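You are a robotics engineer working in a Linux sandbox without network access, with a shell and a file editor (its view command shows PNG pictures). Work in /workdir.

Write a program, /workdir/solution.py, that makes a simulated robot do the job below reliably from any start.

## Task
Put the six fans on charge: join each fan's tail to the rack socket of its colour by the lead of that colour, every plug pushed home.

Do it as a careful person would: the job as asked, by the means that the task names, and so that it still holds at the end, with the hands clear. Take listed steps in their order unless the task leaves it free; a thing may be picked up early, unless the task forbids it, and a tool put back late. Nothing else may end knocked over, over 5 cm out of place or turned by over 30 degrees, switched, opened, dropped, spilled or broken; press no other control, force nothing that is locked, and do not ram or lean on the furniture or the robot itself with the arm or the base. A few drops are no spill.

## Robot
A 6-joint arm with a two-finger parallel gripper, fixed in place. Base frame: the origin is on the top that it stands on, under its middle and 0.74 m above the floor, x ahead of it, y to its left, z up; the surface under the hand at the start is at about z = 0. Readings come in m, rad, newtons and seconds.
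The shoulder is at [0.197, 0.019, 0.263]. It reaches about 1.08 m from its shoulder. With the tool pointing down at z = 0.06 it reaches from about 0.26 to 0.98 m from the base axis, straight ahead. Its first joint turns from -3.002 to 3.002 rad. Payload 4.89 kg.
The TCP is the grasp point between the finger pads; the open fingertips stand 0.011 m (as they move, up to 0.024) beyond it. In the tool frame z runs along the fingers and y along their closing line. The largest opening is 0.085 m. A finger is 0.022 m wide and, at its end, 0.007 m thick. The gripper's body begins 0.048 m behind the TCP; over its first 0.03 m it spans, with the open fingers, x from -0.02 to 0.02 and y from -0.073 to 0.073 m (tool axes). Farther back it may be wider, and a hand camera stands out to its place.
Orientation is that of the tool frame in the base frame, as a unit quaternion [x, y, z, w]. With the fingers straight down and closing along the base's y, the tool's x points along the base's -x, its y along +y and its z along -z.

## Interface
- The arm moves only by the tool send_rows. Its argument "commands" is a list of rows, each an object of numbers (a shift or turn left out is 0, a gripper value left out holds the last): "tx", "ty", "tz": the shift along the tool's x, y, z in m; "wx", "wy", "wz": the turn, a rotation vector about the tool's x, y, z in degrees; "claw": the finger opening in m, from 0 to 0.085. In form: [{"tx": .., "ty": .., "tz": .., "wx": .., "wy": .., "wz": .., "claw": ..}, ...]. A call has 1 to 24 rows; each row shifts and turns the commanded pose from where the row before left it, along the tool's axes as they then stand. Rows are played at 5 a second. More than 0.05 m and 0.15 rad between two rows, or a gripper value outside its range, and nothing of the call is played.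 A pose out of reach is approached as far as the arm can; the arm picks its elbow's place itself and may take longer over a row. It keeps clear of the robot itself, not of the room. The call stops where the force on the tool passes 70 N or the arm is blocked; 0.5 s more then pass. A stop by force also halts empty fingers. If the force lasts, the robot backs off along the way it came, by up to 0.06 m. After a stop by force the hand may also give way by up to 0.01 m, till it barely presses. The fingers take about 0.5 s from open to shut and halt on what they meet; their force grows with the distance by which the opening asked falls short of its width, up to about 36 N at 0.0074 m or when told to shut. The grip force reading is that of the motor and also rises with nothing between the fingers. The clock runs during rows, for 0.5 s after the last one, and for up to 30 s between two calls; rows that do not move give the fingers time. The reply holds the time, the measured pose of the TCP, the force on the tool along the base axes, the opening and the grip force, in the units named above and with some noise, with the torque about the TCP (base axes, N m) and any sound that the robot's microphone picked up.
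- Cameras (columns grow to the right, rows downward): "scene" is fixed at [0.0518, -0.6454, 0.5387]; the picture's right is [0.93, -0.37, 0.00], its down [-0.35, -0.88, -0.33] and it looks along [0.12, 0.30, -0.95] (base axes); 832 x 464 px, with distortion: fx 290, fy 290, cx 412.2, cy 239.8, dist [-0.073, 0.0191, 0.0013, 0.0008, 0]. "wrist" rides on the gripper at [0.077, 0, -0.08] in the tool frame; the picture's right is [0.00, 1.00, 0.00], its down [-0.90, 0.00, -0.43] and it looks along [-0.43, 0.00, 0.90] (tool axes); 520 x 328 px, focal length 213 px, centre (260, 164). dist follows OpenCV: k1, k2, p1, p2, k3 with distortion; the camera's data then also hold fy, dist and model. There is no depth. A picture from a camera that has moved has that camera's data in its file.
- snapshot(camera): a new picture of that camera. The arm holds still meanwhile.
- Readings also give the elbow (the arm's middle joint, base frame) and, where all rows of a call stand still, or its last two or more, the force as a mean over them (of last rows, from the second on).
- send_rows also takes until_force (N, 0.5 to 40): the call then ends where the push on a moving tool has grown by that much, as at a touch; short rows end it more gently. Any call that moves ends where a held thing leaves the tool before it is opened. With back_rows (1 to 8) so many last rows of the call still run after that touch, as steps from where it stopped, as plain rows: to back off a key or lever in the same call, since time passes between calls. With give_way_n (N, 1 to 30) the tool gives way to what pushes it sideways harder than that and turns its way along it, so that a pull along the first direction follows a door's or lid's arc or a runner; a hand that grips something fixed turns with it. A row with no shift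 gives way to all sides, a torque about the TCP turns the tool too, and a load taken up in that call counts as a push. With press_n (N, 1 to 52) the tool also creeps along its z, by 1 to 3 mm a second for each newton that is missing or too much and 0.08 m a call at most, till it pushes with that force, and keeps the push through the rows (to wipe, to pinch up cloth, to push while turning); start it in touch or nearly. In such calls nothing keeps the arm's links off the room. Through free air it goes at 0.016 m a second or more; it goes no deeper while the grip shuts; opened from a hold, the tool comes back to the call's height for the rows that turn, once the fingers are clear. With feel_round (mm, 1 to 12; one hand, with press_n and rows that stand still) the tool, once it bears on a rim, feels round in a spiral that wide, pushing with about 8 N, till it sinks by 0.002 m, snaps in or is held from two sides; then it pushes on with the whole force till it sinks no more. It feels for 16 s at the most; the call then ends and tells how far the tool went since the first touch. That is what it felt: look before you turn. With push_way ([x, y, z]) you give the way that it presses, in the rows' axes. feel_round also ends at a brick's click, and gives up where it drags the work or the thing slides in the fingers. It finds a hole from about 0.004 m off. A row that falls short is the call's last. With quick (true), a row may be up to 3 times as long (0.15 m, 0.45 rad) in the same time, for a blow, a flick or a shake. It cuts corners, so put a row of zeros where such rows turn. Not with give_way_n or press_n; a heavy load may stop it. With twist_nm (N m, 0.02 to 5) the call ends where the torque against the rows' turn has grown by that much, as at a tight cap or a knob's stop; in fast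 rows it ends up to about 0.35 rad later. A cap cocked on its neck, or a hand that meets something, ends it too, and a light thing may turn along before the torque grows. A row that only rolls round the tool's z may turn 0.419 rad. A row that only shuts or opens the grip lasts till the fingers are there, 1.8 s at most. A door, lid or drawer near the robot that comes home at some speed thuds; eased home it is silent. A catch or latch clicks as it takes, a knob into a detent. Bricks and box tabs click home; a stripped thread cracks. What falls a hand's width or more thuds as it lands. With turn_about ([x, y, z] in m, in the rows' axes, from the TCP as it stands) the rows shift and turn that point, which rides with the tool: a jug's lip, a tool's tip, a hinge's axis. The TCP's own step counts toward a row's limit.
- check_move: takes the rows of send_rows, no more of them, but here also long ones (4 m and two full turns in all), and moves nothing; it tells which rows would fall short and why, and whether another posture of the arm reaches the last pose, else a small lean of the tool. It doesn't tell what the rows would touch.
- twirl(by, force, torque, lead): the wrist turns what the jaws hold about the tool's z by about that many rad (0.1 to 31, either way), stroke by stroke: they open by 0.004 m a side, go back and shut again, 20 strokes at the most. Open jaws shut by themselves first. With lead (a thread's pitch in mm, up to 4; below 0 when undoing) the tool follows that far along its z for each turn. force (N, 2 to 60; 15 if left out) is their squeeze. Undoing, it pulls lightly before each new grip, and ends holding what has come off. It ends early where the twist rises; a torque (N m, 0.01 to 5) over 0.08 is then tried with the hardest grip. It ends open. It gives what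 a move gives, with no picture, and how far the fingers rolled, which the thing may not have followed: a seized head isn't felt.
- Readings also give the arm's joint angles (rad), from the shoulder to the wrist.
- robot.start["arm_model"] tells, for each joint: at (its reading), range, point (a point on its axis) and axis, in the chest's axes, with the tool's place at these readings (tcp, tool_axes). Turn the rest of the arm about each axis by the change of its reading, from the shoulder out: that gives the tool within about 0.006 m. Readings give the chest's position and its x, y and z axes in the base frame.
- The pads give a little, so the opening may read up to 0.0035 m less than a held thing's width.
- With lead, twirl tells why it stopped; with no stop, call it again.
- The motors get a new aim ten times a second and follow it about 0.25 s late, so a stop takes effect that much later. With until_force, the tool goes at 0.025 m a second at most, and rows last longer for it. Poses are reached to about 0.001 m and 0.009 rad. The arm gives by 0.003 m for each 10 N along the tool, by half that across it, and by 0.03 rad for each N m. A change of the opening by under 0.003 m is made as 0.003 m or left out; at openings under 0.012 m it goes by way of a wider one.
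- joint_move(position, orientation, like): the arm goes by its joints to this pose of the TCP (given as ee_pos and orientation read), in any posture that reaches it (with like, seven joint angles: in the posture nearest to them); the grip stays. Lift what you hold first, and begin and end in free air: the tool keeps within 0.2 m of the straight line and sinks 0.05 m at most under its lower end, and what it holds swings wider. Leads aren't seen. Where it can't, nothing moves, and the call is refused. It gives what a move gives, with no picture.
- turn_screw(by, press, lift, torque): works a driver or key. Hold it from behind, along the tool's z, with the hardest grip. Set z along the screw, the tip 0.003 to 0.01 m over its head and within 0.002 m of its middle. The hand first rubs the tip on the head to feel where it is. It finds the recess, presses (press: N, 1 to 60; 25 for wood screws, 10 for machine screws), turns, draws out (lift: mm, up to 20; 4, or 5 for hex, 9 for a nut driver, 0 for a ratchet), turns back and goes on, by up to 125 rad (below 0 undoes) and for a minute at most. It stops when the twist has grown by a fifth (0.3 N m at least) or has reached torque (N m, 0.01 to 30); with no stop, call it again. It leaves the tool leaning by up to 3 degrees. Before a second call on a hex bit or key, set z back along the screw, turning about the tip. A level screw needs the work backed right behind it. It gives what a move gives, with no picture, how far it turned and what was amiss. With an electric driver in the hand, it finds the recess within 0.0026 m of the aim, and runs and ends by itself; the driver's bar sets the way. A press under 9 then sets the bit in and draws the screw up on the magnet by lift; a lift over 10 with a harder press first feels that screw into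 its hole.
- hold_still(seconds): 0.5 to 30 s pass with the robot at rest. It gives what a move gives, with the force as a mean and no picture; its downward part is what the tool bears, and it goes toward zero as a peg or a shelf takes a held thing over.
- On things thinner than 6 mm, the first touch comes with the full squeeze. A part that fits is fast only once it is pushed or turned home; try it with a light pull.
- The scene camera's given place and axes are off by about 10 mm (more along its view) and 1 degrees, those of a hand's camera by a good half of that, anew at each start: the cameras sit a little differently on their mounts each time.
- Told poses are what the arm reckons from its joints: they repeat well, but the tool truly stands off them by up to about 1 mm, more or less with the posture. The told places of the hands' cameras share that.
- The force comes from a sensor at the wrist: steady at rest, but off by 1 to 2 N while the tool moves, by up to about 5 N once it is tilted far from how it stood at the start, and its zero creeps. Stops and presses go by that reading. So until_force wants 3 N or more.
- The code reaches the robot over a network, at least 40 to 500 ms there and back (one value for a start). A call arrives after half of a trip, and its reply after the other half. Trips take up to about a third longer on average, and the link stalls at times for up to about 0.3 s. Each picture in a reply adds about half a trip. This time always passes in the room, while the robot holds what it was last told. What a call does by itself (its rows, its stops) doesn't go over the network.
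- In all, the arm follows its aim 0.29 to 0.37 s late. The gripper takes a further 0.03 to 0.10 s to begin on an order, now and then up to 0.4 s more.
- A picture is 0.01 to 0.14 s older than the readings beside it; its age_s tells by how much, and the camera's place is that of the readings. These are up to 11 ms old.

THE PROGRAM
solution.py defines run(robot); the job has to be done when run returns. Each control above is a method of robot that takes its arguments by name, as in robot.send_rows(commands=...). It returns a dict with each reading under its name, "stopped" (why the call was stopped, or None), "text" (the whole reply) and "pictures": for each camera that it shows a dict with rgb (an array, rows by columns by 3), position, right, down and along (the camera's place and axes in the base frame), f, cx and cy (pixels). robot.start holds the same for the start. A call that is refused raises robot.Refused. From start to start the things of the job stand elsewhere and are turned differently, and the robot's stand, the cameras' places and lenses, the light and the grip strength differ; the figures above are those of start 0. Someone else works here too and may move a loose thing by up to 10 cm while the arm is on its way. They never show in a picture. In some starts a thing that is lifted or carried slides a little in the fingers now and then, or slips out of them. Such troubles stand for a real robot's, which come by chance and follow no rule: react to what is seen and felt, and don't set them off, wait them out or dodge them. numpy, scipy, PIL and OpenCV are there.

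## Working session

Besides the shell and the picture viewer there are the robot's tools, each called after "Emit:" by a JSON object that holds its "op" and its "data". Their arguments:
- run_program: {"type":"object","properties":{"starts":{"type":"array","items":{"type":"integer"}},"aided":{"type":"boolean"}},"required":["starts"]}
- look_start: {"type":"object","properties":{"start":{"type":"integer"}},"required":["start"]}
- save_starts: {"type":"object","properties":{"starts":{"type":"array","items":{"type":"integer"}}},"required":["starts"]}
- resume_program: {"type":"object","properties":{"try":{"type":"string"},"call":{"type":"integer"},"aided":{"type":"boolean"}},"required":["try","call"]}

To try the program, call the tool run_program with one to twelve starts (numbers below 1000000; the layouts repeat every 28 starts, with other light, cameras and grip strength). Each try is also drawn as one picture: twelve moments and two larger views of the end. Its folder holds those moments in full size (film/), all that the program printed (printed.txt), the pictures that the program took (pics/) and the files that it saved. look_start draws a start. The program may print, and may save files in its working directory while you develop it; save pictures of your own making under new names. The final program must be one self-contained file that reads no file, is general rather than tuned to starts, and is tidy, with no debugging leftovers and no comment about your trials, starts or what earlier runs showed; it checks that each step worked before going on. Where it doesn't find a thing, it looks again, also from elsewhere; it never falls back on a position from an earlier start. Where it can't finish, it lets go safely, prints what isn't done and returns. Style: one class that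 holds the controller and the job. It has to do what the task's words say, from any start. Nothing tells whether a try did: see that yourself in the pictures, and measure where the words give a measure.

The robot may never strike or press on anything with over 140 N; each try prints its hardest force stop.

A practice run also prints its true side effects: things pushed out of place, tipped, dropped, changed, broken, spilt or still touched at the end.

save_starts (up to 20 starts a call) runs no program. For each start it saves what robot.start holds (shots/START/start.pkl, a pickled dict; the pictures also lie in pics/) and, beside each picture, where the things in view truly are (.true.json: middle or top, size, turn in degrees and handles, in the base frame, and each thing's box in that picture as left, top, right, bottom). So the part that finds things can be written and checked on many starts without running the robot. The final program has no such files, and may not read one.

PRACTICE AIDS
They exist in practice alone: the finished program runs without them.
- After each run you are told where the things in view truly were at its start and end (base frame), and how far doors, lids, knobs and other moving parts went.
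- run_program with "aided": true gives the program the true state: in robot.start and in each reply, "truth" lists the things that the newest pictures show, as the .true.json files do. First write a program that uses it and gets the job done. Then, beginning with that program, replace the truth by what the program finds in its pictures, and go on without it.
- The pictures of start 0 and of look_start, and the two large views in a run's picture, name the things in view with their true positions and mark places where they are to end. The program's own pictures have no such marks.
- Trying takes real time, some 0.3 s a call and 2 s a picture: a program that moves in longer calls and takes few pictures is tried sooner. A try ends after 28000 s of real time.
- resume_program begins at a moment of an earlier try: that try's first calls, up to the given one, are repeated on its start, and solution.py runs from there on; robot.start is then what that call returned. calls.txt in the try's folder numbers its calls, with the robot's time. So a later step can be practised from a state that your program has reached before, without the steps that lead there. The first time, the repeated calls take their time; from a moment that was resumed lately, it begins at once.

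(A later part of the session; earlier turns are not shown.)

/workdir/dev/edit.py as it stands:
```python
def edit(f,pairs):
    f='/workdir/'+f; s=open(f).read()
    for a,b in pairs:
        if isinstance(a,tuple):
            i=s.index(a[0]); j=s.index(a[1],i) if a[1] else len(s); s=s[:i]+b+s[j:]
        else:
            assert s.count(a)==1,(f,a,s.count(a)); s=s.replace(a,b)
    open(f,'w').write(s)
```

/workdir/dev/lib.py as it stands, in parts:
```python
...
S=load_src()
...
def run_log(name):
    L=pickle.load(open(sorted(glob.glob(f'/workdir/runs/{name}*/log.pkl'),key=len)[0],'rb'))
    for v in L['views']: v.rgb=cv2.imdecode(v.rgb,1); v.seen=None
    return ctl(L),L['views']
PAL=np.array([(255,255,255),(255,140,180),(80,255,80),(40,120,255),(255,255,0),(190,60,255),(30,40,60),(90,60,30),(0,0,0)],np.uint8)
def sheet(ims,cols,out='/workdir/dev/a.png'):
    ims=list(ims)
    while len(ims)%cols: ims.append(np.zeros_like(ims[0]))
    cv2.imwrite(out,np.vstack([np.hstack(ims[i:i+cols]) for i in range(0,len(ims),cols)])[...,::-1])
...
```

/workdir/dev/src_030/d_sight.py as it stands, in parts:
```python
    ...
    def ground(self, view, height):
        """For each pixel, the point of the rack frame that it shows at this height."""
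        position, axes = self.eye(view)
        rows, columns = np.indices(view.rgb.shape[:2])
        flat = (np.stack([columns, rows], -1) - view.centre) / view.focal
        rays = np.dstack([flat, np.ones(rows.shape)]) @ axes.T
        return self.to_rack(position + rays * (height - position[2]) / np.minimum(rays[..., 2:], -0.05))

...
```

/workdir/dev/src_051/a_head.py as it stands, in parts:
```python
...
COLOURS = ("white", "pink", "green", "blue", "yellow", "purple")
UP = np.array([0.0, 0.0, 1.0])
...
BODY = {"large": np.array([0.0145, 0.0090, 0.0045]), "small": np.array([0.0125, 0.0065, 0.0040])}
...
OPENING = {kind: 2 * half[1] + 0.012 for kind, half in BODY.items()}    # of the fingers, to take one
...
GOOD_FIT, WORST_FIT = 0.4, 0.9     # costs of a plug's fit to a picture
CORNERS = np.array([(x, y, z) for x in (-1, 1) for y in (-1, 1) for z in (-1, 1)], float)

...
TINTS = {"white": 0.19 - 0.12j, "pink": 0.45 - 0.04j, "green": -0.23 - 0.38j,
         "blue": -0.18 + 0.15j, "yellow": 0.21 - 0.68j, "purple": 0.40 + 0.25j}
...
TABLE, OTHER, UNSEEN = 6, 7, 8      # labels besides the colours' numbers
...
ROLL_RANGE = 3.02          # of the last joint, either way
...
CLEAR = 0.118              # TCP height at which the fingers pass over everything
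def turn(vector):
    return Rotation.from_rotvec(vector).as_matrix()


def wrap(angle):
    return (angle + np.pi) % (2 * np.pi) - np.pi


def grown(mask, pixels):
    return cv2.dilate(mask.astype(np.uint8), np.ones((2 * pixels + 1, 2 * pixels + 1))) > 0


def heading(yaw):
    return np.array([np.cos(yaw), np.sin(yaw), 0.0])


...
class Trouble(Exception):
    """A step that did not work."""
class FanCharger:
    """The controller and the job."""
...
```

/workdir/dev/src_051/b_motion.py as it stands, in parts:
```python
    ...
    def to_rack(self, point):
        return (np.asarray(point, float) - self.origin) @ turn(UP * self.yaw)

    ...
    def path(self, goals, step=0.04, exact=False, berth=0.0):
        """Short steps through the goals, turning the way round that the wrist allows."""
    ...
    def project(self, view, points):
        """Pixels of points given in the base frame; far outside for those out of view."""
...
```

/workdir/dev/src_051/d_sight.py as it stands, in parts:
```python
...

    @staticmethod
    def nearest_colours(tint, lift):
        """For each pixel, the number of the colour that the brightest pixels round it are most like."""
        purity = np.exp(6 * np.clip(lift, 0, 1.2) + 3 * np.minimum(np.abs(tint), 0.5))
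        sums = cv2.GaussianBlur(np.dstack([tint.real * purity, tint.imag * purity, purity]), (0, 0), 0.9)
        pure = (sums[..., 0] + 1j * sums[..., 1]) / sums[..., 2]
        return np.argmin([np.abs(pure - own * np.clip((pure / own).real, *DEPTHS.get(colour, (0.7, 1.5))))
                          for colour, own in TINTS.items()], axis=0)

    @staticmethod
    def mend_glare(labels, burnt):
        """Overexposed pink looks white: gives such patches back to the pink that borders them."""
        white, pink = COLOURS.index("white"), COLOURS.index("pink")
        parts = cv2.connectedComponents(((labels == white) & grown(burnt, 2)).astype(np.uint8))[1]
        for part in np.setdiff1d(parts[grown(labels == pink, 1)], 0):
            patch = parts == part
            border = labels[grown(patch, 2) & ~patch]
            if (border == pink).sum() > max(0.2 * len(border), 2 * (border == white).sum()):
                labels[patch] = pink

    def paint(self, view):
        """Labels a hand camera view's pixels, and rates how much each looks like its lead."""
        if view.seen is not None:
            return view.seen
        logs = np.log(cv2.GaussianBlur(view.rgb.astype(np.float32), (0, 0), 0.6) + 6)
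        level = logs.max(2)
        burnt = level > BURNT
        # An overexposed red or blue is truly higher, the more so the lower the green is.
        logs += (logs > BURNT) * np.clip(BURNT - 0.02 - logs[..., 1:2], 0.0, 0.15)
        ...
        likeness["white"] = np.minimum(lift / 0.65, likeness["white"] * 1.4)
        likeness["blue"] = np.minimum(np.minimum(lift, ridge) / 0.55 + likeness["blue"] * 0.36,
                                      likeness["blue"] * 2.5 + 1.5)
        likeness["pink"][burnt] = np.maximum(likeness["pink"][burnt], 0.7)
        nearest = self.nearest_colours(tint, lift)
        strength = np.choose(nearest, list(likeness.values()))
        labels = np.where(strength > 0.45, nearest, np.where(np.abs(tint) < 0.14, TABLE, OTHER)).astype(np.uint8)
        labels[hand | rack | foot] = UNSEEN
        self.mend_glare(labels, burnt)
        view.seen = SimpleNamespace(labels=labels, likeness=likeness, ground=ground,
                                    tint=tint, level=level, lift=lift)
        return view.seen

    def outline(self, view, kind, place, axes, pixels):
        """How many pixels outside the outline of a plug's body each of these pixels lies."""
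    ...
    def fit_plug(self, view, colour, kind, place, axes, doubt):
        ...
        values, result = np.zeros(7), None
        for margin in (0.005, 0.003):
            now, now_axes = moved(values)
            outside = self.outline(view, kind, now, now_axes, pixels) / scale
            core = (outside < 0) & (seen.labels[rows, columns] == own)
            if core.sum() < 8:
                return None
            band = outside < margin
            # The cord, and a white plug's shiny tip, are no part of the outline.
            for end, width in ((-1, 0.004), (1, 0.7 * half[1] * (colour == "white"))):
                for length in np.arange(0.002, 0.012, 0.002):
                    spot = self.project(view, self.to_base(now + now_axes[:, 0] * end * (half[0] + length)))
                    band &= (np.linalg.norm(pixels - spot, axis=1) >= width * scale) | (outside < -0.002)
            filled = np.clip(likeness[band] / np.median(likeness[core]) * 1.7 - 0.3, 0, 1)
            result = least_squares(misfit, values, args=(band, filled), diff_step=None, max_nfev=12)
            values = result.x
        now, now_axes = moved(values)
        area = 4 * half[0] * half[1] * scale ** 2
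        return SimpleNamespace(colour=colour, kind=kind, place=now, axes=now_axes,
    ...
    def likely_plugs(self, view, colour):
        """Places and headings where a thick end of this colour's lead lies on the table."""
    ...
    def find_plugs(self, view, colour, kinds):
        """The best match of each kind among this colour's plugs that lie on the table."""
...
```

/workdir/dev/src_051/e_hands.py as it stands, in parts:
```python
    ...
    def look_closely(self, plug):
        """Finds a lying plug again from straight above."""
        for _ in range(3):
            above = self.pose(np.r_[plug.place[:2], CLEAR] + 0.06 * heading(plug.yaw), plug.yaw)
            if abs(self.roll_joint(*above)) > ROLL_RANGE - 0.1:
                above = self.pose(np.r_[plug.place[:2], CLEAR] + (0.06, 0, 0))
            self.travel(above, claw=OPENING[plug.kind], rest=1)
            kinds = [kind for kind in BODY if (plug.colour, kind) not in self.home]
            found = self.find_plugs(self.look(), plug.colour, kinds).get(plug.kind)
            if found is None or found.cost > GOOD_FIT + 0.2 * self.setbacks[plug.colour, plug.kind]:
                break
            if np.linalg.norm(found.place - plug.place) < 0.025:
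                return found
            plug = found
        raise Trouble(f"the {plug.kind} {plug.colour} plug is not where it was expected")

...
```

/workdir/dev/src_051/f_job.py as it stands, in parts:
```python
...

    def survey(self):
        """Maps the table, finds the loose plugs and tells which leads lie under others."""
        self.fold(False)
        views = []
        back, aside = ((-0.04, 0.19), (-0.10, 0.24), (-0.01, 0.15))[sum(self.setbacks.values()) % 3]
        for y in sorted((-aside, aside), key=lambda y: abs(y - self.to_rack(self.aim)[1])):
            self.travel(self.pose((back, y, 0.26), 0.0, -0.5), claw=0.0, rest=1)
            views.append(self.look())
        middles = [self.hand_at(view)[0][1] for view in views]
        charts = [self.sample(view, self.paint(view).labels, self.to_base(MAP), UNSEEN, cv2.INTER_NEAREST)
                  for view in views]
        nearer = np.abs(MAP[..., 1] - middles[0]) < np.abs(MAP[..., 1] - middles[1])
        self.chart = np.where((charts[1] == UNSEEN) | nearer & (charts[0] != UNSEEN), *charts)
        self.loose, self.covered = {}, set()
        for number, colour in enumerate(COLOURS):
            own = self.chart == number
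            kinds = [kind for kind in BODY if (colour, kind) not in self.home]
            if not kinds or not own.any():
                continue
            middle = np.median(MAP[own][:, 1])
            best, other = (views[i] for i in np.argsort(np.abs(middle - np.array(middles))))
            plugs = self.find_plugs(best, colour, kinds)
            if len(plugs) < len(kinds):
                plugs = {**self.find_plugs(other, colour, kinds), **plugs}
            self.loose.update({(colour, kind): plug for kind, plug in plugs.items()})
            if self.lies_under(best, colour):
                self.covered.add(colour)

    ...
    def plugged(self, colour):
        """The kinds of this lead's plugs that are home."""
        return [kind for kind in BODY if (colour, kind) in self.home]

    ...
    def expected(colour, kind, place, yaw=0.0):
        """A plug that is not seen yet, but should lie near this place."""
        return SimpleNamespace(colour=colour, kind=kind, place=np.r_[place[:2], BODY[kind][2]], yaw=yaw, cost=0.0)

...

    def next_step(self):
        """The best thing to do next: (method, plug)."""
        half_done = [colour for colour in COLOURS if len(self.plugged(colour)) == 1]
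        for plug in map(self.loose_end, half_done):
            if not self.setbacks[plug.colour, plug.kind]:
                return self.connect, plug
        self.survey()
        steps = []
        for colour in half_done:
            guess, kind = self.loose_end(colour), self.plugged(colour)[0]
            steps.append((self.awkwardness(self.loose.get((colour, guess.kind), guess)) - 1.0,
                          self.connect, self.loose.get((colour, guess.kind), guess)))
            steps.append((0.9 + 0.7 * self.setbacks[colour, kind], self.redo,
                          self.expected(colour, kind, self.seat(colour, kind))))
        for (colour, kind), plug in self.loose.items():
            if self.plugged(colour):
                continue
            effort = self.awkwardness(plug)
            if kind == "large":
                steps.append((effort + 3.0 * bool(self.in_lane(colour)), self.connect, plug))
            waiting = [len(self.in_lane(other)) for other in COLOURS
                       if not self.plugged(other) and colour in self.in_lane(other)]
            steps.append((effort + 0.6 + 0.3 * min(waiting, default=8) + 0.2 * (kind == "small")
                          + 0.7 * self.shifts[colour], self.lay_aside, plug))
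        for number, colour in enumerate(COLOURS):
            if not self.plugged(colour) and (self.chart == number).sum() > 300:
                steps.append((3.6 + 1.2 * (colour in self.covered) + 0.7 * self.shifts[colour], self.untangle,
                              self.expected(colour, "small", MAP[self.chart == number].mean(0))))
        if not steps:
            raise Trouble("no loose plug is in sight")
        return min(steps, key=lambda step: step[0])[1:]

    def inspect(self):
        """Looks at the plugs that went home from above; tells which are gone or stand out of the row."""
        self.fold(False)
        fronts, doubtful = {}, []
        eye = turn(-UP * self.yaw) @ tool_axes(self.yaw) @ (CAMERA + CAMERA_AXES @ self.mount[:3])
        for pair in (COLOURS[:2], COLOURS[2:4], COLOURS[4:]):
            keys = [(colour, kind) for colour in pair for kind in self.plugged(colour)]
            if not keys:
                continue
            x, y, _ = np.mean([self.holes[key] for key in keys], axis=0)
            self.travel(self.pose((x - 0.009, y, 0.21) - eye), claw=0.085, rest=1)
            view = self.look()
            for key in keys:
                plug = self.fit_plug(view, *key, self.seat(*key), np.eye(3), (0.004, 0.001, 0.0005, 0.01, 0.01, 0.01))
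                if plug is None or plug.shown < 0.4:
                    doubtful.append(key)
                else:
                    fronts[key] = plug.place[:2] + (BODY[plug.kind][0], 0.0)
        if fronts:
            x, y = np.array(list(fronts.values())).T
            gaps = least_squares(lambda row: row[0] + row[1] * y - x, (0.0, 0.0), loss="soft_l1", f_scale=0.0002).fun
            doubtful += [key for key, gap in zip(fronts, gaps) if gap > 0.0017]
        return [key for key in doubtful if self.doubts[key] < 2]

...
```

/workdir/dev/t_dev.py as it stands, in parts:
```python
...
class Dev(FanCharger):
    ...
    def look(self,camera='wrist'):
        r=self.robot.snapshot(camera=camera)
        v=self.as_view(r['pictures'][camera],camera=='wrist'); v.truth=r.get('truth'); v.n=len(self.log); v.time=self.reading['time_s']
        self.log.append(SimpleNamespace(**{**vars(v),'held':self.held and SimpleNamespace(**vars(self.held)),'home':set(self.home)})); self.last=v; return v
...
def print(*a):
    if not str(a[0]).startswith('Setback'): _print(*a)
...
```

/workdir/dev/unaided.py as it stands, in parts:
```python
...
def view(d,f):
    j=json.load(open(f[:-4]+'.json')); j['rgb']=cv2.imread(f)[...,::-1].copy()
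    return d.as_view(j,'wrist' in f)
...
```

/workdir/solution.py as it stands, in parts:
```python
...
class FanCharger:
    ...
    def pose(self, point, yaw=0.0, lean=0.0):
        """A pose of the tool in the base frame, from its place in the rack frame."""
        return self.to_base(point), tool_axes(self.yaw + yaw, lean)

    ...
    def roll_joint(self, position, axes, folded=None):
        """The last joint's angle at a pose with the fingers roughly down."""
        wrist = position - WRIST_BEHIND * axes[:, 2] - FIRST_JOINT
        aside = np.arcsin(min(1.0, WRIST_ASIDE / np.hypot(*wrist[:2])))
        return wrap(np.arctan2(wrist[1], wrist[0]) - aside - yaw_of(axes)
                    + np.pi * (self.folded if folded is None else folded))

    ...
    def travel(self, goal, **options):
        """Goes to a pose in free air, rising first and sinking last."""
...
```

```bash
cd /workdir; cat dev/v.py; cat dev/lib.py | head -40; python3 dev/v.py 049_start3044 2 1.3 66 67 && cp dev/a.png dev/b.png; python3 dev/v.py 049_start3065 2 1.3 70 71; python3 - <<'EOF'
import cv2,numpy as np
a=cv2.imread('/workdir/dev/b.png'); b=cv2.imread('/workdir/dev/a.png'); cv2.imwrite('/workdir/dev/a.png',np.vstack([a,b]))
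EOF
```

```text
from lib import *
# v.py run cols scale i j k...
d,V=run_log(sys.argv[1]); sc=float(sys.argv[3])
sheet([tag(cv2.resize(V[int(i)].rgb,None,fx=sc,fy=sc,interpolation=cv2.INTER_AREA if sc<1 else cv2.INTER_CUBIC),i) for i in sys.argv[4:]],int(sys.argv[2]))
import pickle,glob,json,types,numpy as np,cv2,sys
def load_src():
    ns={}
    exec(''.join(open(f).read() for f in sorted(glob.glob('/workdir/src/[a-y]_*.py'))),ns); return types.SimpleNamespace(**ns)
S=load_src()
def ctl(L):
    d=S.FanCharger(types.SimpleNamespace(start=dict(ee_pos=[0,0,0],orientation=[0,1,0,0],finger_gap=0.0)))
    d.mount,d.origin,d.yaw,d.holes=L['mount'],L['origin'],L['yaw'],L['holes']; return d
def data(s):
    L=pickle.load(open(f'/workdir/runs/011_start{s}/log.pkl','rb')); return ctl(L),L['views'][L['n']:],L
def truths(L):
    T={}
    for v in L['views']:
        for x in v.truth or []:
            if x['name'].endswith('plug'):
                k,c,_=x['name'].split(); T[c,k]=x
    return T
def run_log(name):
    L=pickle.load(open(sorted(glob.glob(f'/workdir/runs/{name}*/log.pkl'),key=len)[0],'rb'))
    for v in L['views']: v.rgb=cv2.imdecode(v.rgb,1); v.seen=None
    return ctl(L),L['views']
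PAL=np.array([(255,255,255),(255,140,180),(80,255,80),(40,120,255),(255,255,0),(190,60,255),(30,40,60),(90,60,30),(0,0,0)],np.uint8)
def sheet(ims,cols,out='/workdir/dev/a.png'):
    ims=list(ims)
    while len(ims)%cols: ims.append(np.zeros_like(ims[0]))
    cv2.imwrite(out,np.vstack([np.hstack(ims[i:i+cols]) for i in range(0,len(ims),cols)])[...,::-1])
def tag(im,t): im=np.ascontiguousarray(im); cv2.putText(im,str(t),(3,14),0,0.5,(255,255,0),1); return im
def replay(d,V,i):
    "runs the survey on views i-1, i"
    it=iter(V[i-1:i+1]); d.look=lambda:next(it); d.fold=lambda f:None; d.travel=lambda *a,**k:True
    d.reading=dict(d.reading,**{'joint angles':[0,0,0,0,0,1,0]}); d.home=V[i].home; d.survey()
```

View /workdir/dev/a.png

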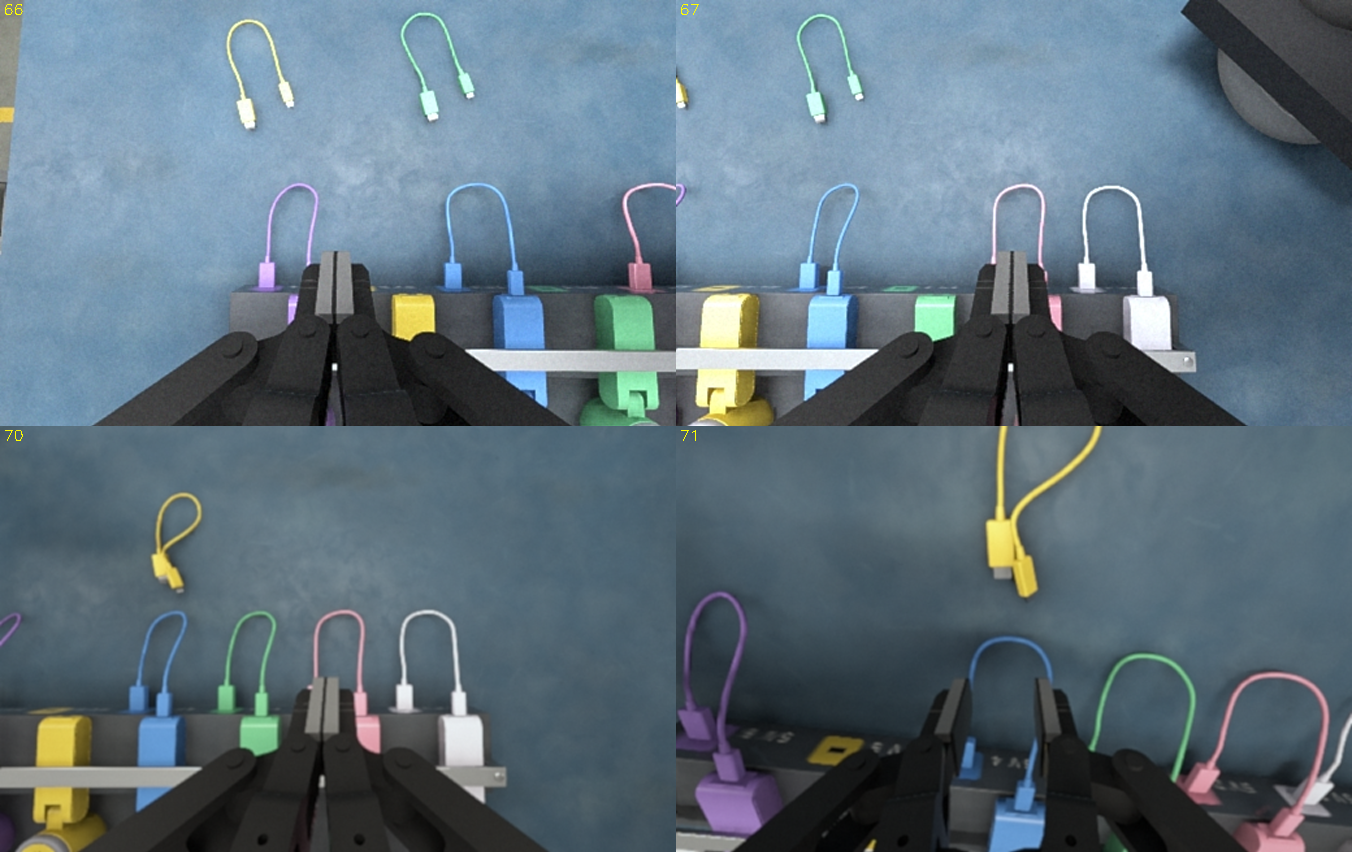

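```bash
cd /workdir/dev; cat > /tmp/g.py <<'EOF'
import sys; sys.path.insert(0,'/workdir/dev')
from lib import *
d,V=run_log('049_start3044')
for v in V[8:20]: d.paint(v)
ims=[]
for i in (66,):
    v=V[i]; s=d.paint(v)
    c=np.s_[0:110,160:380]
    ims+=[cv2.resize(x[c],None,fx=3,fy=3,interpolation=cv2.INTER_NEAREST) for x in (v.rgb,PAL[s.labels])]
    for col in ('yellow','green'):
        d.home=v.home
        print(col,[(np.round(p[:2]*1e3),round(np.degrees(y)),round(float(sc),2)) for p,y,sc in d.likely_plugs(v,col)])
        print({k:(np.round(p.place*1e3),round(p.cost,2),round(p.shown,2)) for k,p in d.find_plugs(v,col,['large','small']).items()})
    print(v.rgb[84,190],v.rgb[72,221],v.rgb[80,330],v.rgb[63,357], s.tint[84,190],s.tint[80,330],d.table_tint)
sheet(ims,2)
EOF
python3 /tmp/g.py; cat labbench.py
```

```text
yellow []
{}
green [(array([-285.,  -30.]), 20, 0.8)]
{'small': (array([-279.,  -31.,    6.]), np.float64(0.83), np.float64(0.56))}
[250 253 244] [252 255 249] [222 255 255] [202 252 246] (0.20082831-0.17004967j) (0.07000804-0.1418333j) (-0.20738149+0.14153051j)
import os; os.environ['OMP_NUM_THREADS']=os.environ['OPENBLAS_NUM_THREADS']='1'
from lib import *
from multiprocessing import Pool
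cv2.setNumThreads(1)
C=pickle.load(open('/tmp/labcache.pkl','rb'))
GAIN=np.array(eval(sys.argv[1]),np.float32) if len(sys.argv)>1 else None
def one(r):
    L=C[r]; d=ctl(L); out=[]; blue=[]
    for v in L['views']:
        v=types.SimpleNamespace(**vars(v)); v.rgb=cv2.imdecode(v.rgb,1); v.seen=None
        if GAIN is not None: v.rgb=np.clip(v.rgb*GAIN,0,255).astype(np.uint8)
        s=d.paint(v); P={x['name']:np.array(x['centre']) for x in v.truth if x['name'].endswith('plug')}
        for x in v.truth:
            if not x['name'].endswith('plug') or x['centre'][2]>0.008: continue
            k,c,_=x['name'].split(); p=np.array(x['centre'])
            if any(n!=x['name'] and np.linalg.norm(q-p)<0.025 for n,q in P.items()): continue
            a=np.radians(x['yaw']+90); G=p+np.array([i*S.heading(a)+j*S.heading(a+1.57)+(0,0,0.003) for i in np.linspace(-.009,.008,8) for j in np.linspace(-.004,.004,4)])
            u=np.round(d.project(v,G)).astype(int)
            if u.min()<0 or u[:,0].max()>519 or u[:,1].max()>327: continue
            l=s.labels[u[:,1],u[:,0]]
            if (l==8).any(): continue
            out.append((r,v.n,c,k,np.mean(l==S.COLOURS.index(c)),np.bincount(l[l!=S.COLOURS.index(c)],minlength=8).argmax(),v.rgb[u[:,1],u[:,0]].mean(0).round(),np.round(s.tint[u[:,1],u[:,0]].mean(),2),round(float(s.lift[u[:,1],u[:,0]].mean()),2)))
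        blue.append([(s.labels==n).sum()/(1 if v.gap<0.01 else 3) for n in (0,3,7)])
    return out,np.array(blue)
Q=Pool(2).map(one,list(C)); R=sum((q[0] for q in Q),[]); B=np.vstack([q[1] for q in Q])
for c in S.COLOURS:
    x=np.array([q[4] for q in R if q[2]==c]); print(f'{c:7} n {len(x)} mean {x.mean():.3f} <0.6: {(x<0.6).sum()} <0.3: {(x<0.3).sum()}')
print('pixels white/blue/other p50 p95 p99',np.percentile(B,[50,95,99],axis=0).T.round().tolist())
for q in sorted(R,key=lambda q:q[4])[:int(os.environ.get('N',20))]:
    if q[4]<0.6: print(*q[:4],'%.2f'%q[4],'as',(S.COLOURS+('table','other'))[q[5]],*q[6:])
```

View /workdir/dev/a.png

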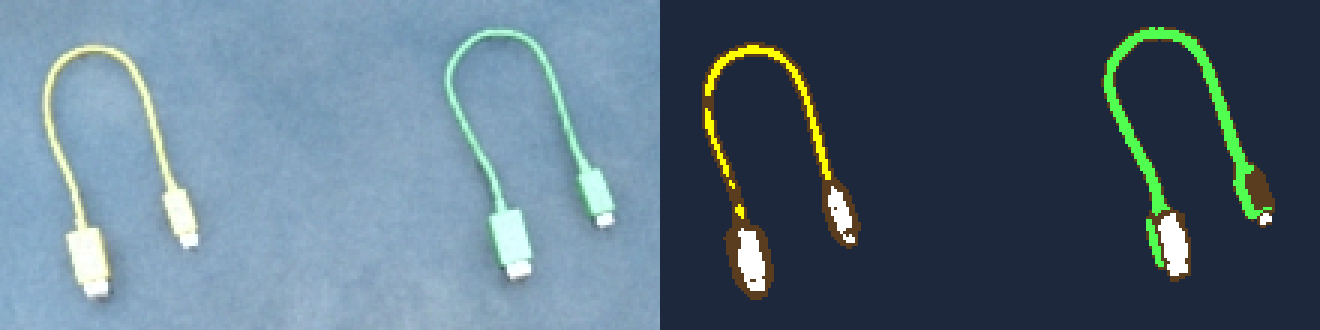

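```bash
cd /workdir/dev; ls -la /tmp/labcache.pkl; cat > /tmp/g2.py <<'EOF'
import os; os.environ['OMP_NUM_THREADS']=os.environ['OPENBLAS_NUM_THREADS']='1'
import sys; sys.path.insert(0,'/workdir/dev')
from lib import *
from multiprocessing import Pool
cv2.setNumThreads(1)
runs=[os.path.basename(os.path.dirname(f)) for p in ('035','043','049','051') for f in sorted(glob.glob(f'/workdir/runs/{p}*/log.pkl'))]
def one(r):
    d,V=run_log(r); out=[]
    if not np.any(d.mount): return out
    for v in V[9:]:
        if v.held or not v.truth: continue
        s=d.paint(v); burnt=s.level>S.BURNT
        P={x['name']:np.array(x['centre']) for x in v.truth if x['name'].endswith('plug') and x['centre'][2]<0.012}
        if not P: continue
        U={n:np.round(d.project(v,p+(0,0,0.003))).astype(int) for n,p in P.items()}
        pale=np.isin(s.labels,(0,7))&(s.lift>0.25)
        n,parts=cv2.connectedComponents(pale.astype(np.uint8))
        for k in np.setdiff1d(parts[burnt],0):
            patch=parts==k
            if patch.sum()<25: continue
            g=s.ground[patch][:,:2]; ext=np.linalg.norm(np.ptp(g,axis=0))
            who=[n for n,u in U.items() if 0<=u[0]<520 and 0<=u[1]<328 and patch[u[1],u[0]]]
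            if not who: continue
            b=np.bincount(s.labels[S.grown(patch,2)&~patch],minlength=9)
            rim=patch&~S.grown(burnt,0)
            t=s.tint[rim].mean() if rim.any() else 0
            out.append((r,v.n,who,int(patch.sum()),round(ext*1e3),b[:6].tolist(),round(abs(t),2),round(np.degrees(np.angle(t)))))
        v.seen=None
    return out
R=sum(Pool(2).map(one,runs),[]); pickle.dump(R,open('/tmp/g2.pkl','wb'))
W=[r for r in R if any('white' in n for n in r[2])]; N=[r for r in R if r not in W]
print('white patches',len(W),'angle pct',np.percentile([r[7] for r in W],[0,1,5,50,95,100]),'abs',np.percentile([r[6] for r in W],[0,5,50,95,100]),'ext',np.percentile([r[4] for r in W],[0,5,25,50]))
print('small white patches with coloured border:')
for r in [r for r in W if r[4]<60 and sum(r[5][1:])>0][:25]: print(*r)
print('non-white',len(N))
for r in N[:45]: print(*r)
EOF
time python3 /tmp/g2.py
```

```text
-rw-r--r-- 1 agent agent 130404585 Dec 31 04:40 /tmp/labcache.pkl
white patches 378 angle pct [-44.   -41.23 -40.   -31.   -24.   -21.  ] abs [0.13       0.17       0.23       0.31999999 0.38      ] ext [ 33.   50.7  85.  153. ]
small white patches with coloured border:
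035_start1341 94 ['small white plug'] 153 46 [2, 12, 0, 0, 0, 0] 0.33 -37
035_start1341 94 ['large white plug'] 221 53 [2, 33, 0, 0, 0, 0] 0.33 -35
035_start1341 97 ['small white plug'] 164 54 [0, 29, 0, 0, 0, 0] 0.35 -35
035_start1341 97 ['large white plug'] 228 48 [0, 33, 0, 0, 0, 0] 0.31 -33
035_start1341 102 ['small white plug'] 158 49 [0, 15, 0, 0, 0, 0] 0.38 -34
035_start1341 102 ['large white plug'] 209 44 [0, 25, 0, 0, 0, 0] 0.36 -33
035_start1341 104 ['small white plug'] 155 47 [0, 14, 0, 0, 0, 0] 0.32 -38
035_start1341 104 ['large white plug'] 217 46 [0, 26, 0, 0, 0, 0] 0.32 -37
035_start1341 110 ['small white plug'] 245 49 [0, 4, 30, 0, 0, 0] 0.27 -35
035_start1341 113 ['small white plug'] 172 52 [2, 26, 0, 0, 0, 0] 0.32 -38
035_start1341 113 ['large white plug'] 218 44 [0, 23, 0, 0, 0, 0] 0.31 -37
035_start1341 115 ['small white plug'] 170 51 [1, 20, 0, 0, 0, 0] 0.3 -38
035_start1341 119 ['small white plug'] 166 54 [1, 32, 0, 0, 0, 0] 0.34 -35
035_start1341 119 ['large white plug'] 225 46 [0, 28, 0, 0, 0, 0] 0.31 -34
043_start3011 19 ['large white plug'] 1171 41 [0, 0, 0, 16, 0, 0] 0.2 -22
043_start3011 19 ['small white plug'] 819 40 [0, 34, 0, 32, 0, 0] 0.22 -27
043_start3011 46 ['large white plug'] 1191 43 [0, 0, 0, 4, 0, 0] 0.22 -24
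043_start3121 12 ['large white plug'] 1382 47 [0, 0, 0, 1, 0, 0] 0.2 -23
non-white 74
035_start1341 48 ['large pink plug'] 602 164 [0, 157, 0, 0, 0, 0] 0.33 -33
035_start1341 52 ['large blue plug'] 103 30 [0, 0, 0, 0, 0, 0] 0.17 -90
035_start1341 52 ['small blue plug'] 60 22 [0, 0, 0, 0, 0, 0] 0.2 -90
035_start1341 58 ['large pink plug'] 261 80 [0, 38, 0, 9, 0, 0] 0.31 -36
035_start1341 66 ['large pink plug'] 339 84 [1, 91, 8, 6, 0, 0] 0.29 -30
035_start1341 69 ['large pink plug'] 320 96 [0, 98, 0, 19, 0, 0] 0.28 -28
035_start1341 74 ['large pink plug'] 363 98 [0, 94, 11, 15, 0, 0] 0.29 -31
035_start1341 79 ['large pink plug'] 345 96 [2, 99, 0, 20, 0, 0] 0.27 -29
035_start1341 81 ['large pink plug'] 418 145 [0, 98, 13, 22, 0, 0] 0.29 -30
035_start1341 87 ['large pink plug'] 448 147 [0, 91, 25, 21, 0, 0] 0.27 -31
035_start1341 89 ['large pink plug'] 313 95 [2, 99, 0, 20, 0, 0] 0.28 -28
035_start1341 102 ['small blue plug'] 86 37 [0, 11, 0, 13, 0, 0] 0.2 -59
035_start1341 121 ['large yellow plug'] 107 39 [0, 0, 0, 0, 49, 0] 0 0
043_start1341 30 ['small blue plug'] 56 24 [0, 0, 0, 0, 0, 0] 0.16 -93
043_start3045 12 ['small green plug'] 247 18 [0, 0, 95, 0, 0, 0] 0.21 -101
043_start3045 35 ['large green plug'] 115 32 [1, 0, 63, 0, 0, 0] 0.19 -99
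049_start3044 12 ['small green plug'] 258 37 [0, 0, 138, 0, 0, 0] 0.17 -99
049_start3044 12 ['large green plug'] 258 43 [0, 0, 134, 0, 0, 0] 0.17 -99
049_start3044 12 ['small yellow plug'] 63 29 [0, 0, 0, 0, 60, 0] 0.27 -46
049_start3044 13 ['large green plug'] 458 41 [0, 0, 196, 0, 0, 0] 0.19 -100
049_start3044 17 ['large yellow plug'] 360 42 [0, 0, 0, 0, 102, 0] 0.27 -46
049_start3044 17 ['small yellow plug'] 116 26 [0, 0, 0, 0, 78, 0] 0.33 -57
049_start3044 18 ['large yellow plug'] 169 41 [0, 0, 0, 0, 56, 0] 0.29 -55
049_start3044 18 ['small yellow plug'] 108 32 [0, 0, 0, 0, 15, 0] 0.31 -58
049_start3044 19 ['small green plug'] 81 29 [1, 0, 57, 0, 0, 0] 0.2 -100
049_start3044 19 ['large green plug'] 135 38 [0, 0, 79, 0, 0, 0] 0.18 -98
049_start3044 23 ['large yellow plug'] 182 40 [0, 0, 0, 0, 33, 0] 0.33 -53
049_start3044 23 ['small yellow plug'] 115 40 [0, 0, 0, 0, 11, 0] 0.32 -54
049_start3044 30 ['small green plug'] 76 27 [0, 0, 57, 0, 0, 0] 0.18 -98
049_start3044 30 ['large green plug'] 131 37 [0, 0, 79, 0, 0, 0] 0.18 -101
049_start3044 31 ['large yellow plug'] 175 43 [0, 0, 0, 0, 13, 0] 0.33 -52
049_start3044 31 ['small yellow plug'] 102 35 [0, 0, 0, 0, 9, 0] 0.3 -49
049_start3044 38 ['small green plug'] 86 28 [2, 0, 52, 0, 0, 0] 0.17 -95
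049_start3044 38 ['large green plug'] 145 41 [0, 0, 85, 0, 0, 0] 0.18 -101
049_start3044 39 ['large yellow plug'] 182 44 [0, 0, 0, 0, 25, 0] 0.32 -50
049_start3044 39 ['small yellow plug'] 100 34 [0, 0, 0, 0, 15, 0] 0.31 -50
049_start3044 42 ['small green plug'] 107 38 [0, 0, 53, 0, 0, 0] 0.17 -76
049_start3044 42 ['large green plug'] 191 47 [0, 0, 41, 0, 0, 0] 0.18 -65
049_start3044 42 ['large yellow plug'] 169 43 [0, 0, 0, 0, 15, 0] 0.34 -52
049_start3044 42 ['small yellow plug'] 97 33 [0, 0, 0, 0, 10, 0] 0.33 -51
049_start3044 43 ['small green plug'] 69 29 [0, 0, 30, 0, 0, 0] 0 0
049_start3044 43 ['large green plug'] 152 42 [0, 0, 41, 0, 0, 0] 0.19 -67
049_start3044 43 ['large blue plug'] 88 27 [2, 0, 0, 4, 0, 0] 0 0
049_start3044 43 ['small blue plug'] 45 20 [0, 0, 0, 6, 0, 0] 0 0
049_start3044 47 ['small yellow plug'] 346 30 [1, 0, 0, 0, 114, 0] 0.3 -58
real	1m27.685s
user	2m40.685s
sys	0m2.183s
```

```bash
cd /workdir; cat > /tmp/e.py <<'EOF'
import sys; sys.path.insert(0,'/workdir/dev')
from edit import edit
edit('src/d_sight.py',[
(("    @staticmethod\n    def mend_glare(labels, burnt):","    def paint(self, view):"),
'''    @staticmethod
    def mend_glare(seen, burnt):
        """Overexposed plugs look white: gives such patches back to the colour that borders them."""
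        labels, white, pink = seen.labels, COLOURS.index("white"), COLOURS.index("pink")
        for patch in patches((labels == white) & grown(burnt, 2), grown(labels == pink, 1)):
            border = labels[grown(patch, 2) & ~patch]
            if (border == pink).sum() > max(0.2 * len(border), 2 * (border == white).sum()):
                labels[patch] = pink
        for patch in patches(np.isin(labels, (white, OTHER)) & (seen.lift > 0.25), burnt):
            border, rim = labels[grown(patch, 2) & ~patch], seen.tint[patch & ~burnt]
            count, colour = max(((border == COLOURS.index(colour)).sum(), colour)
                                for colour in ("green", "blue", "yellow"))
            tinted = rim.size == 0 or np.angle(rim.mean() / TINTS["white"]) < -0.2
            if count > 2 and tinted and np.linalg.norm(np.ptp(seen.ground[patch], axis=0)) < 0.06:
                labels[patch] = COLOURS.index(colour)
                seen.likeness[colour][patch] = np.minimum(seen.lift[patch], 0.8)
                seen.pale[patch] = True

'''),
("""        self.mend_glare(labels, burnt)
        view.seen = SimpleNamespace(labels=labels, likeness=likeness, ground=ground,
                                    tint=tint, level=level, lift=lift)
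""","""        view.seen = SimpleNamespace(labels=labels, likeness=likeness, ground=ground,
                                    tint=tint, level=level, lift=lift, pale=np.zeros_like(burnt))
        self.mend_glare(view.seen, burnt)
"""),
("""            # The cord, and a white plug's shiny tip, are no part of the outline.
            for end, width in ((-1, 0.004), (1, 0.7 * half[1] * (colour == "white"))):
""","""            # The cord, and the shiny tip of a plug that looks white, are no part of the outline.
            pale = colour == "white" or seen.pale[rows, columns][core].mean() > 0.3
            for end, width in ((-1, 0.004), (1, 0.7 * half[1] * pale)):
"""),
])
edit('src/a_head.py',[("def heading(yaw):",'''def patches(mask, seeds):
    """The connected parts of a mask that hold any of the seeds, each as a mask."""
    parts = cv2.connectedComponents(mask.astype(np.uint8))[1]
    return (parts == part for part in np.setdiff1d(parts[seeds], 0))


def heading(yaw):''')])
EOF
python3 /tmp/e.py; cd dev; python3 /tmp/g.py; cat > /tmp/g3.py <<'EOF'
import os; os.environ['OMP_NUM_THREADS']=os.environ['OPENBLAS_NUM_THREADS']='1'
import sys; sys.path.insert(0,'/workdir/dev')
import lib
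from lib import *
from multiprocessing import Pool
cv2.setNumThreads(1)
ns={}; exec(''.join(open(f).read() for f in sorted(glob.glob('/workdir/dev/src_051/[a-y]_*.py'))),ns); O=types.SimpleNamespace(**ns)
runs=[os.path.basename(os.path.dirname(f)) for p in sys.argv[1:] for f in sorted(glob.glob(f'/workdir/runs/{p}*/log.pkl'))]
def one(r):
    d,V=run_log(r); out=[]
    if not np.any(d.mount): return out
    o=O.FanCharger(d.robot); o.mount,o.origin,o.yaw,o.holes=d.mount,d.origin,d.yaw,d.holes
    for v in V[9:]:
        if v.held or not v.truth: continue
        w=types.SimpleNamespace(**vars(v)); s=d.paint(v); t=o.paint(w); d.home=o.home=v.home
        for n,c in enumerate(S.COLOURS[:5]):
            if ((s.labels==n)!=(t.labels==n)).sum()<30: continue
            kinds=[k for k in S.BODY if (c,k) not in v.home]
            if not kinds: continue
            A,B=o.find_plugs(w,c,kinds),d.find_plugs(v,c,kinds)
            for k in kinds:
                x=[x for x in v.truth if x['name']==f'{k} {c} plug']
                if not x: continue
                p=d.to_rack(x[0]['centre']); y=np.radians(x[0]['yaw']+90)-d.yaw
                u=np.round(d.project(v,np.array(x[0]['centre']))).astype(int)
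                if not(8<u[0]<512 and 8<u[1]<320) or s.labels[u[1],u[0]]==8: continue
                f=lambda q:(np.linalg.norm((q.place-p)[:2])*1e3,abs(np.degrees(S.wrap(q.yaw-y))),q.cost) if q else (99,99,9)
                out.append((r,v.n,c,k,v.gap<0.01,f(A.get(k)),f(B.get(k))))
        v.seen=None
    return out
R=sum(Pool(2).map(one,runs),[])
for sv in (True,False):
  for c in S.COLOURS:
    X=[r for r in R if r[2]==c and r[4]==sv]
    if X:
        good=lambda i:sum(r[i][0]<(6 if sv else 3.5) and r[i][1]<12 and r[i][2]<0.4 for r in X)
        print('survey' if sv else 'close',c,len(X),'good old',good(5),'new',good(6),'median',np.median([r[5] for r in X],0).round(2),np.median([r[6] for r in X],0).round(2))
for r in [r for r in R if r[6][0]>r[5][0]+1.5 or r[6][2]>0.4>r[5][2]][:25]: print(*r[:5],np.round(r[5],2),np.round(r[6],2))
EOF
time python3 /tmp/g3.py 035 043 049 051
```

```text
yellow [(array([-221., -313.]), 10, 1.28), (array([-251., -260.]), 20, 1.23), (array([-234., -313.]), 190, 1.15), (array([-238., -256.]), 20, 0.95), (array([-263., -265.]), 200, 0.95)]
{'large': (array([-225., -312.,    5.]), np.float64(0.26), np.float64(0.92)), 'small': (array([-251., -260.,    4.]), np.float64(0.28), np.float64(0.86))}
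green [(array([-232.,  -72.]), 10, 1.29), (array([-258.,  -21.]), 20, 1.28), (array([-245.,  -72.]), 180, 1.11), (array([-271.,  -25.]), 200, 1.11), (array([-220.,  -67.]), 0, 1.0)]
{'large': (array([-235.,  -72.,    5.]), np.float64(0.21), np.float64(1.11)), 'small': (array([-262.,  -23.,    4.]), np.float64(0.26), np.float64(1.18))}
[250 253 244] [252 255 249] [222 255 255] [202 252 246] (0.20082831-0.17004967j) (0.07000804-0.1418333j) (-0.20738149+0.14153051j)
survey white 18 good old 17 new 17 median [1.38 1.72 0.25] [1.38 1.72 0.25]
survey green 106 good old 77 new 97 median [1.86 1.47 0.21] [0.98 1.65 0.27]
survey blue 4 good old 1 new 1 median [99. 99.  9.] [ 2.75 50.28  0.49]
survey yellow 30 good old 9 new 28 median [99. 99.  9.] [0.98 0.86 0.25]
close green 14 good old 11 new 14 median [1.26 0.66 0.12] [1.25 0.65 0.16]
close blue 2 good old 2 new 2 median [0.48 0.43 0.23] [0.69 0.64 0.18]
close yellow 4 good old 1 new 3 median [51.03 50.08  4.74] [0.92 0.77 0.25]
043_start3022 64 green small False [1.2  0.67 0.11] [3.13 1.7  0.34]
043_start3022 65 green small True [1.87 0.02 0.26] [  3.7  178.52   0.39]
051_start3064 34 green small True [0.91 0.33 0.21] [2.2  0.7  0.44]
real	2m56.596s
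user	5m41.311s
sys	0m0.913s
```

```bash
cd /workdir; cat > /tmp/e.py <<'EOF'
import sys; sys.path.insert(0,'/workdir/dev')
from edit import edit
edit('src/d_sight.py',[
("and np.linalg.norm(np.ptp(seen.ground[patch], axis=0)) < 0.06:","and 0.02 < np.linalg.norm(np.ptp(seen.ground[patch], axis=0)) < 0.06:"),
("seen.pale[rows, columns][core].mean() > 0.3","seen.pale[rows, columns][core].any()"),
])
EOF
python3 /tmp/e.py; cd dev; time python3 /tmp/g3.py 035 043 049 051; N=6 python3 labbench.py
```

```text
survey white 6 good old 6 new 6 median [1.02 3.69 0.25] [1.02 3.69 0.25]
survey green 32 good old 3 new 30 median [99. 99.  9.] [0.96 0.97 0.24]
survey blue 4 good old 1 new 1 median [99. 99.  9.] [ 2.75 50.28  0.49]
survey yellow 22 good old 3 new 22 median [99. 99.  9.] [1.16 0.35 0.26]
close green 4 good old 1 new 4 median [99. 99.  9.] [1.39 0.98 0.17]
close yellow 4 good old 1 new 3 median [51.03 50.08  4.74] [0.92 0.77 0.25]
white   n 419 mean 0.998 <0.6: 1 <0.3: 0
pink    n 303 mean 0.997 <0.6: 1 <0.3: 1
green   n 630 mean 1.000 <0.6: 0 <0.3: 0
blue    n 652 mean 0.994 <0.6: 4 <0.3: 3
yellow  n 570 mean 0.997 <0.6: 2 <0.3: 1
purple  n 102 mean 1.000 <0.6: 0 <0.3: 0
pixels white/blue/other p50 p95 p99 [[623.0, 881.0, 1065.0], [745.0, 1005.0, 1128.0], [1166.0, 10725.0, 13372.0]]
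028_start1187 35 pink large 0.00 as white [255. 254. 255.] (0.26-0.21j) 0.35
028_start1187 63 blue small 0.00 as green [177. 251. 255.] (-0.08-0.18j) 0.28
028_start1187 63 blue large 0.00 as green [181. 254. 255.] (-0.07-0.2j) 0.31
043_start1341 30 blue small 0.00 as other [165. 240. 255.] (-0.02-0.15j) 0.3
028_start1187 19 yellow large 0.16 as other [254. 254. 243.] (0.26-0.25j) 0.28
028_start1187 63 yellow small 0.34 as other [255. 255. 228.] (0.26-0.32j) 0.29
real	2m31.779s
user	4m35.954s
sys	0m1.794s
```

```bash
cd /workdir; cat > /tmp/e.py <<'EOF'
import sys; sys.path.insert(0,'/workdir/dev')
from edit import edit
edit('src/e_hands.py',[
(('        """Finds a lying plug again from straight above."""','        raise Trouble(f"the {plug.kind} {plug.colour} plug is not where'),
'''        """Finds a lying plug again from straight above or, failing that, from behind or beside it."""
        viewpoints = [(0.06, 0.0, CLEAR), (0.0, 0.0, CLEAR), (0.05, 0.06, CLEAR)]
        kinds = [kind for kind in BODY if (plug.colour, kind) not in self.home]
        for _ in range(5):
            for yaw in (plug.yaw, 0.0):
                above = self.pose(plug.place * (1, 1, 0) + turn(UP * yaw) @ viewpoints[0], yaw)
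                if abs(self.roll_joint(*above)) < ROLL_RANGE - 0.1:
                    break
            self.travel(above, claw=OPENING[plug.kind], rest=1)
            found = self.find_plugs(self.look(), plug.colour, kinds).get(plug.kind)
            if found is None or found.cost > GOOD_FIT + 0.2 * self.setbacks[plug.colour, plug.kind]:
                viewpoints.pop(0)
            elif np.linalg.norm(found.place - plug.place) < 0.025:
                return found
            else:
                plug = found
            if not viewpoints:
                break
'''),
])
edit('src/f_job.py',[
("    def survey(self):","    def survey(self, station):"),
("        back, aside = ((-0.04, 0.19), (-0.10, 0.24), (-0.01, 0.15))[sum(self.setbacks.values()) % 3]\n",
 "        back, aside = ((-0.04, 0.19), (-0.10, 0.24), (-0.01, 0.15))[station % 3]\n"),
(("    def next_step(self):","        for colour in half_done:\n            guess"),
'''    def half_done(self):
        return [colour for colour in COLOURS if len(self.plugged(colour)) == 1]

    def possible_steps(self):
        """What could be done with the leads as they were last surveyed: (effort, method, plug)."""
        steps = []
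'''),
("        for colour in half_done:\n            guess","        for colour in self.half_done():\n            guess"),
(("        if not steps:\n            raise Trouble(\"no loose","    def inspect(self):"),
'''        return steps

    def next_step(self):
        """The best thing to do next: (method, plug). Looks again from elsewhere while nothing seems easy."""
        for plug in map(self.loose_end, self.half_done()):
            if not self.setbacks[plug.colour, plug.kind]:
                return self.connect, plug
        for again in range(3):
            self.survey(sum(self.setbacks.values()) + again)
            effort, step, plug = min(self.possible_steps(), key=lambda step: step[0], default=(np.inf, None, None))
            if effort < LAST_RESORT:
                break
        if step is None:
            raise Trouble("no loose plug is in sight")
        return step, plug

'''),
("steps.append((3.6 + 1.2 * (colour in self.covered) + 0.7 * self.shifts[colour], self.untangle,\n                              self.expected(",
 "steps.append((LAST_RESORT + 1.2 * (colour in self.covered) + 0.7 * self.shifts[colour],\n                              self.untangle, self.expected("),
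])
edit('src/a_head.py',[("CORNERS = np","LAST_RESORT = 3.6                  # the effort at which a lead is taken by its cord\nCORNERS = np")])
edit('dev/lib.py',[("d.survey()","d.survey(0)")])
EOF
python3 /tmp/e.py; bash dev/build.sh dev/t_dev.py; python3 -m pyflakes solution.py 2>&1 | head; sed -n '/def possible_steps/,/def inspect/p' src/f_job.py
```

```text
python3.13: No module named pyflakes
    def possible_steps(self):
        """What could be done with the leads as they were last surveyed: (effort, method, plug)."""
        steps = []
        for colour in self.half_done():
            guess, kind = self.loose_end(colour), self.plugged(colour)[0]
            steps.append((self.awkwardness(self.loose.get((colour, guess.kind), guess)) - 1.0,
                          self.connect, self.loose.get((colour, guess.kind), guess)))
            steps.append((0.9 + 0.7 * self.setbacks[colour, kind], self.redo,
                          self.expected(colour, kind, self.seat(colour, kind))))
        for (colour, kind), plug in self.loose.items():
            if self.plugged(colour):
                continue
            effort = self.awkwardness(plug)
            if kind == "large":
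                steps.append((effort + 3.0 * bool(self.in_lane(colour)), self.connect, plug))
            waiting = [len(self.in_lane(other)) for other in COLOURS
                       if not self.plugged(other) and colour in self.in_lane(other)]
            steps.append((effort + 0.6 + 0.3 * min(waiting, default=8) + 0.2 * (kind == "small")
                          + 0.7 * self.shifts[colour], self.lay_aside, plug))
        for number, colour in enumerate(COLOURS):
            if not self.plugged(colour) and (self.chart == number).sum() > 300:
                steps.append((LAST_RESORT + 1.2 * (colour in self.covered) + 0.7 * self.shifts[colour],
                              self.untangle, self.expected(colour, "small", MAP[self.chart == number].mean(0))))
        return steps

    def next_step(self):
        """The best thing to do next: (method, plug). Looks again from elsewhere while nothing seems easy."""
        for plug in map(self.loose_end, self.half_done()):
            if not self.setbacks[plug.colour, plug.kind]:
                return self.connect, plug
        for again in range(3):
            self.survey(sum(self.setbacks.values()) + again)
            effort, step, plug = min(self.possible_steps(), key=lambda step: step[0], default=(np.inf, None, None))
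            if effort < LAST_RESORT:
                break
        if step is None:
            raise Trouble("no loose plug is in sight")
        return step, plug

    def inspect(self):
```

Emit:
{"op": "save_starts", "data": {"starts": [3140,3141,3142,3143,3144,3145,3146,3147,3148,3149,3150,3151,3152,3153,3154,3155,3156,3157,3158,3159]}}

```text
shots/3140: start.pkl, pics/000_scene.true.json, pics/000_wrist.true.json
shots/3141: start.pkl, pics/000_scene.true.json, pics/000_wrist.true.json
shots/3142: start.pkl, pics/000_scene.true.json, pics/000_wrist.true.json
shots/3143: start.pkl, pics/000_scene.true.json, pics/000_wrist.true.json
shots/3144: start.pkl, pics/000_scene.true.json, pics/000_wrist.true.json
shots/3145: start.pkl, pics/000_scene.true.json, pics/000_wrist.true.json
shots/3146: start.pkl, pics/000_scene.true.json, pics/000_wrist.true.json
shots/3147: start.pkl, pics/000_scene.true.json, pics/000_wrist.true.json
shots/3148: start.pkl, pics/000_scene.true.json, pics/000_wrist.true.json
shots/3149: start.pkl, pics/000_scene.true.json, pics/000_wrist.true.json
shots/3150: start.pkl, pics/000_scene.true.json, pics/000_wrist.true.json
shots/3151: start.pkl, pics/000_scene.true.json, pics/000_wrist.true.json
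shots/3152: start.pkl, pics/000_scene.true.json, pics/000_wrist.true.json
shots/3153: start.pkl, pics/000_scene.true.json, pics/000_wrist.true.json
shots/3154: start.pkl, pics/000_scene.true.json, pics/000_wrist.true.json
shots/3155: start.pkl, pics/000_scene.true.json, pics/000_wrist.true.json
shots/3156: start.pkl, pics/000_scene.true.json, pics/000_wrist.true.json
shots/3157: start.pkl, pics/000_scene.true.json, pics/000_wrist.true.json
shots/3158: start.pkl, pics/000_scene.true.json, pics/000_wrist.true.json
shots/3159: start.pkl, pics/000_scene.true.json, pics/000_wrist.true.json
```

Emit:
{"op": "save_starts", "data": {"starts": [3160,3161,3162,3163,3164,3165,3166,3167,3168,3169,3170,3171,3172,3173,3174,3175,3176,3177,3178,3179]}}

```text
shots/3160: start.pkl, pics/000_scene.true.json, pics/000_wrist.true.json
shots/3161: start.pkl, pics/000_scene.true.json, pics/000_wrist.true.json
shots/3162: start.pkl, pics/000_scene.true.json, pics/000_wrist.true.json
shots/3163: start.pkl, pics/000_scene.true.json, pics/000_wrist.true.json
shots/3164: start.pkl, pics/000_scene.true.json, pics/000_wrist.true.json
shots/3165: start.pkl, pics/000_scene.true.json, pics/000_wrist.true.json
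shots/3166: start.pkl, pics/000_scene.true.json, pics/000_wrist.true.json
shots/3167: start.pkl, pics/000_scene.true.json, pics/000_wrist.true.json
shots/3168: start.pkl, pics/000_scene.true.json, pics/000_wrist.true.json
shots/3169: start.pkl, pics/000_scene.true.json, pics/000_wrist.true.json
shots/3170: start.pkl, pics/000_scene.true.json, pics/000_wrist.true.json
shots/3171: start.pkl, pics/000_scene.true.json, pics/000_wrist.true.json
shots/3172: start.pkl, pics/000_scene.true.json, pics/000_wrist.true.json
shots/3173: start.pkl, pics/000_scene.true.json, pics/000_wrist.true.json
shots/3174: start.pkl, pics/000_scene.true.json, pics/000_wrist.true.json
shots/3175: start.pkl, pics/000_scene.true.json, pics/000_wrist.true.json
shots/3176: start.pkl, pics/000_scene.true.json, pics/000_wrist.true.json
shots/3177: start.pkl, pics/000_scene.true.json, pics/000_wrist.true.json
shots/3178: start.pkl, pics/000_scene.true.json, pics/000_wrist.true.json
shots/3179: start.pkl, pics/000_scene.true.json, pics/000_wrist.true.json
```

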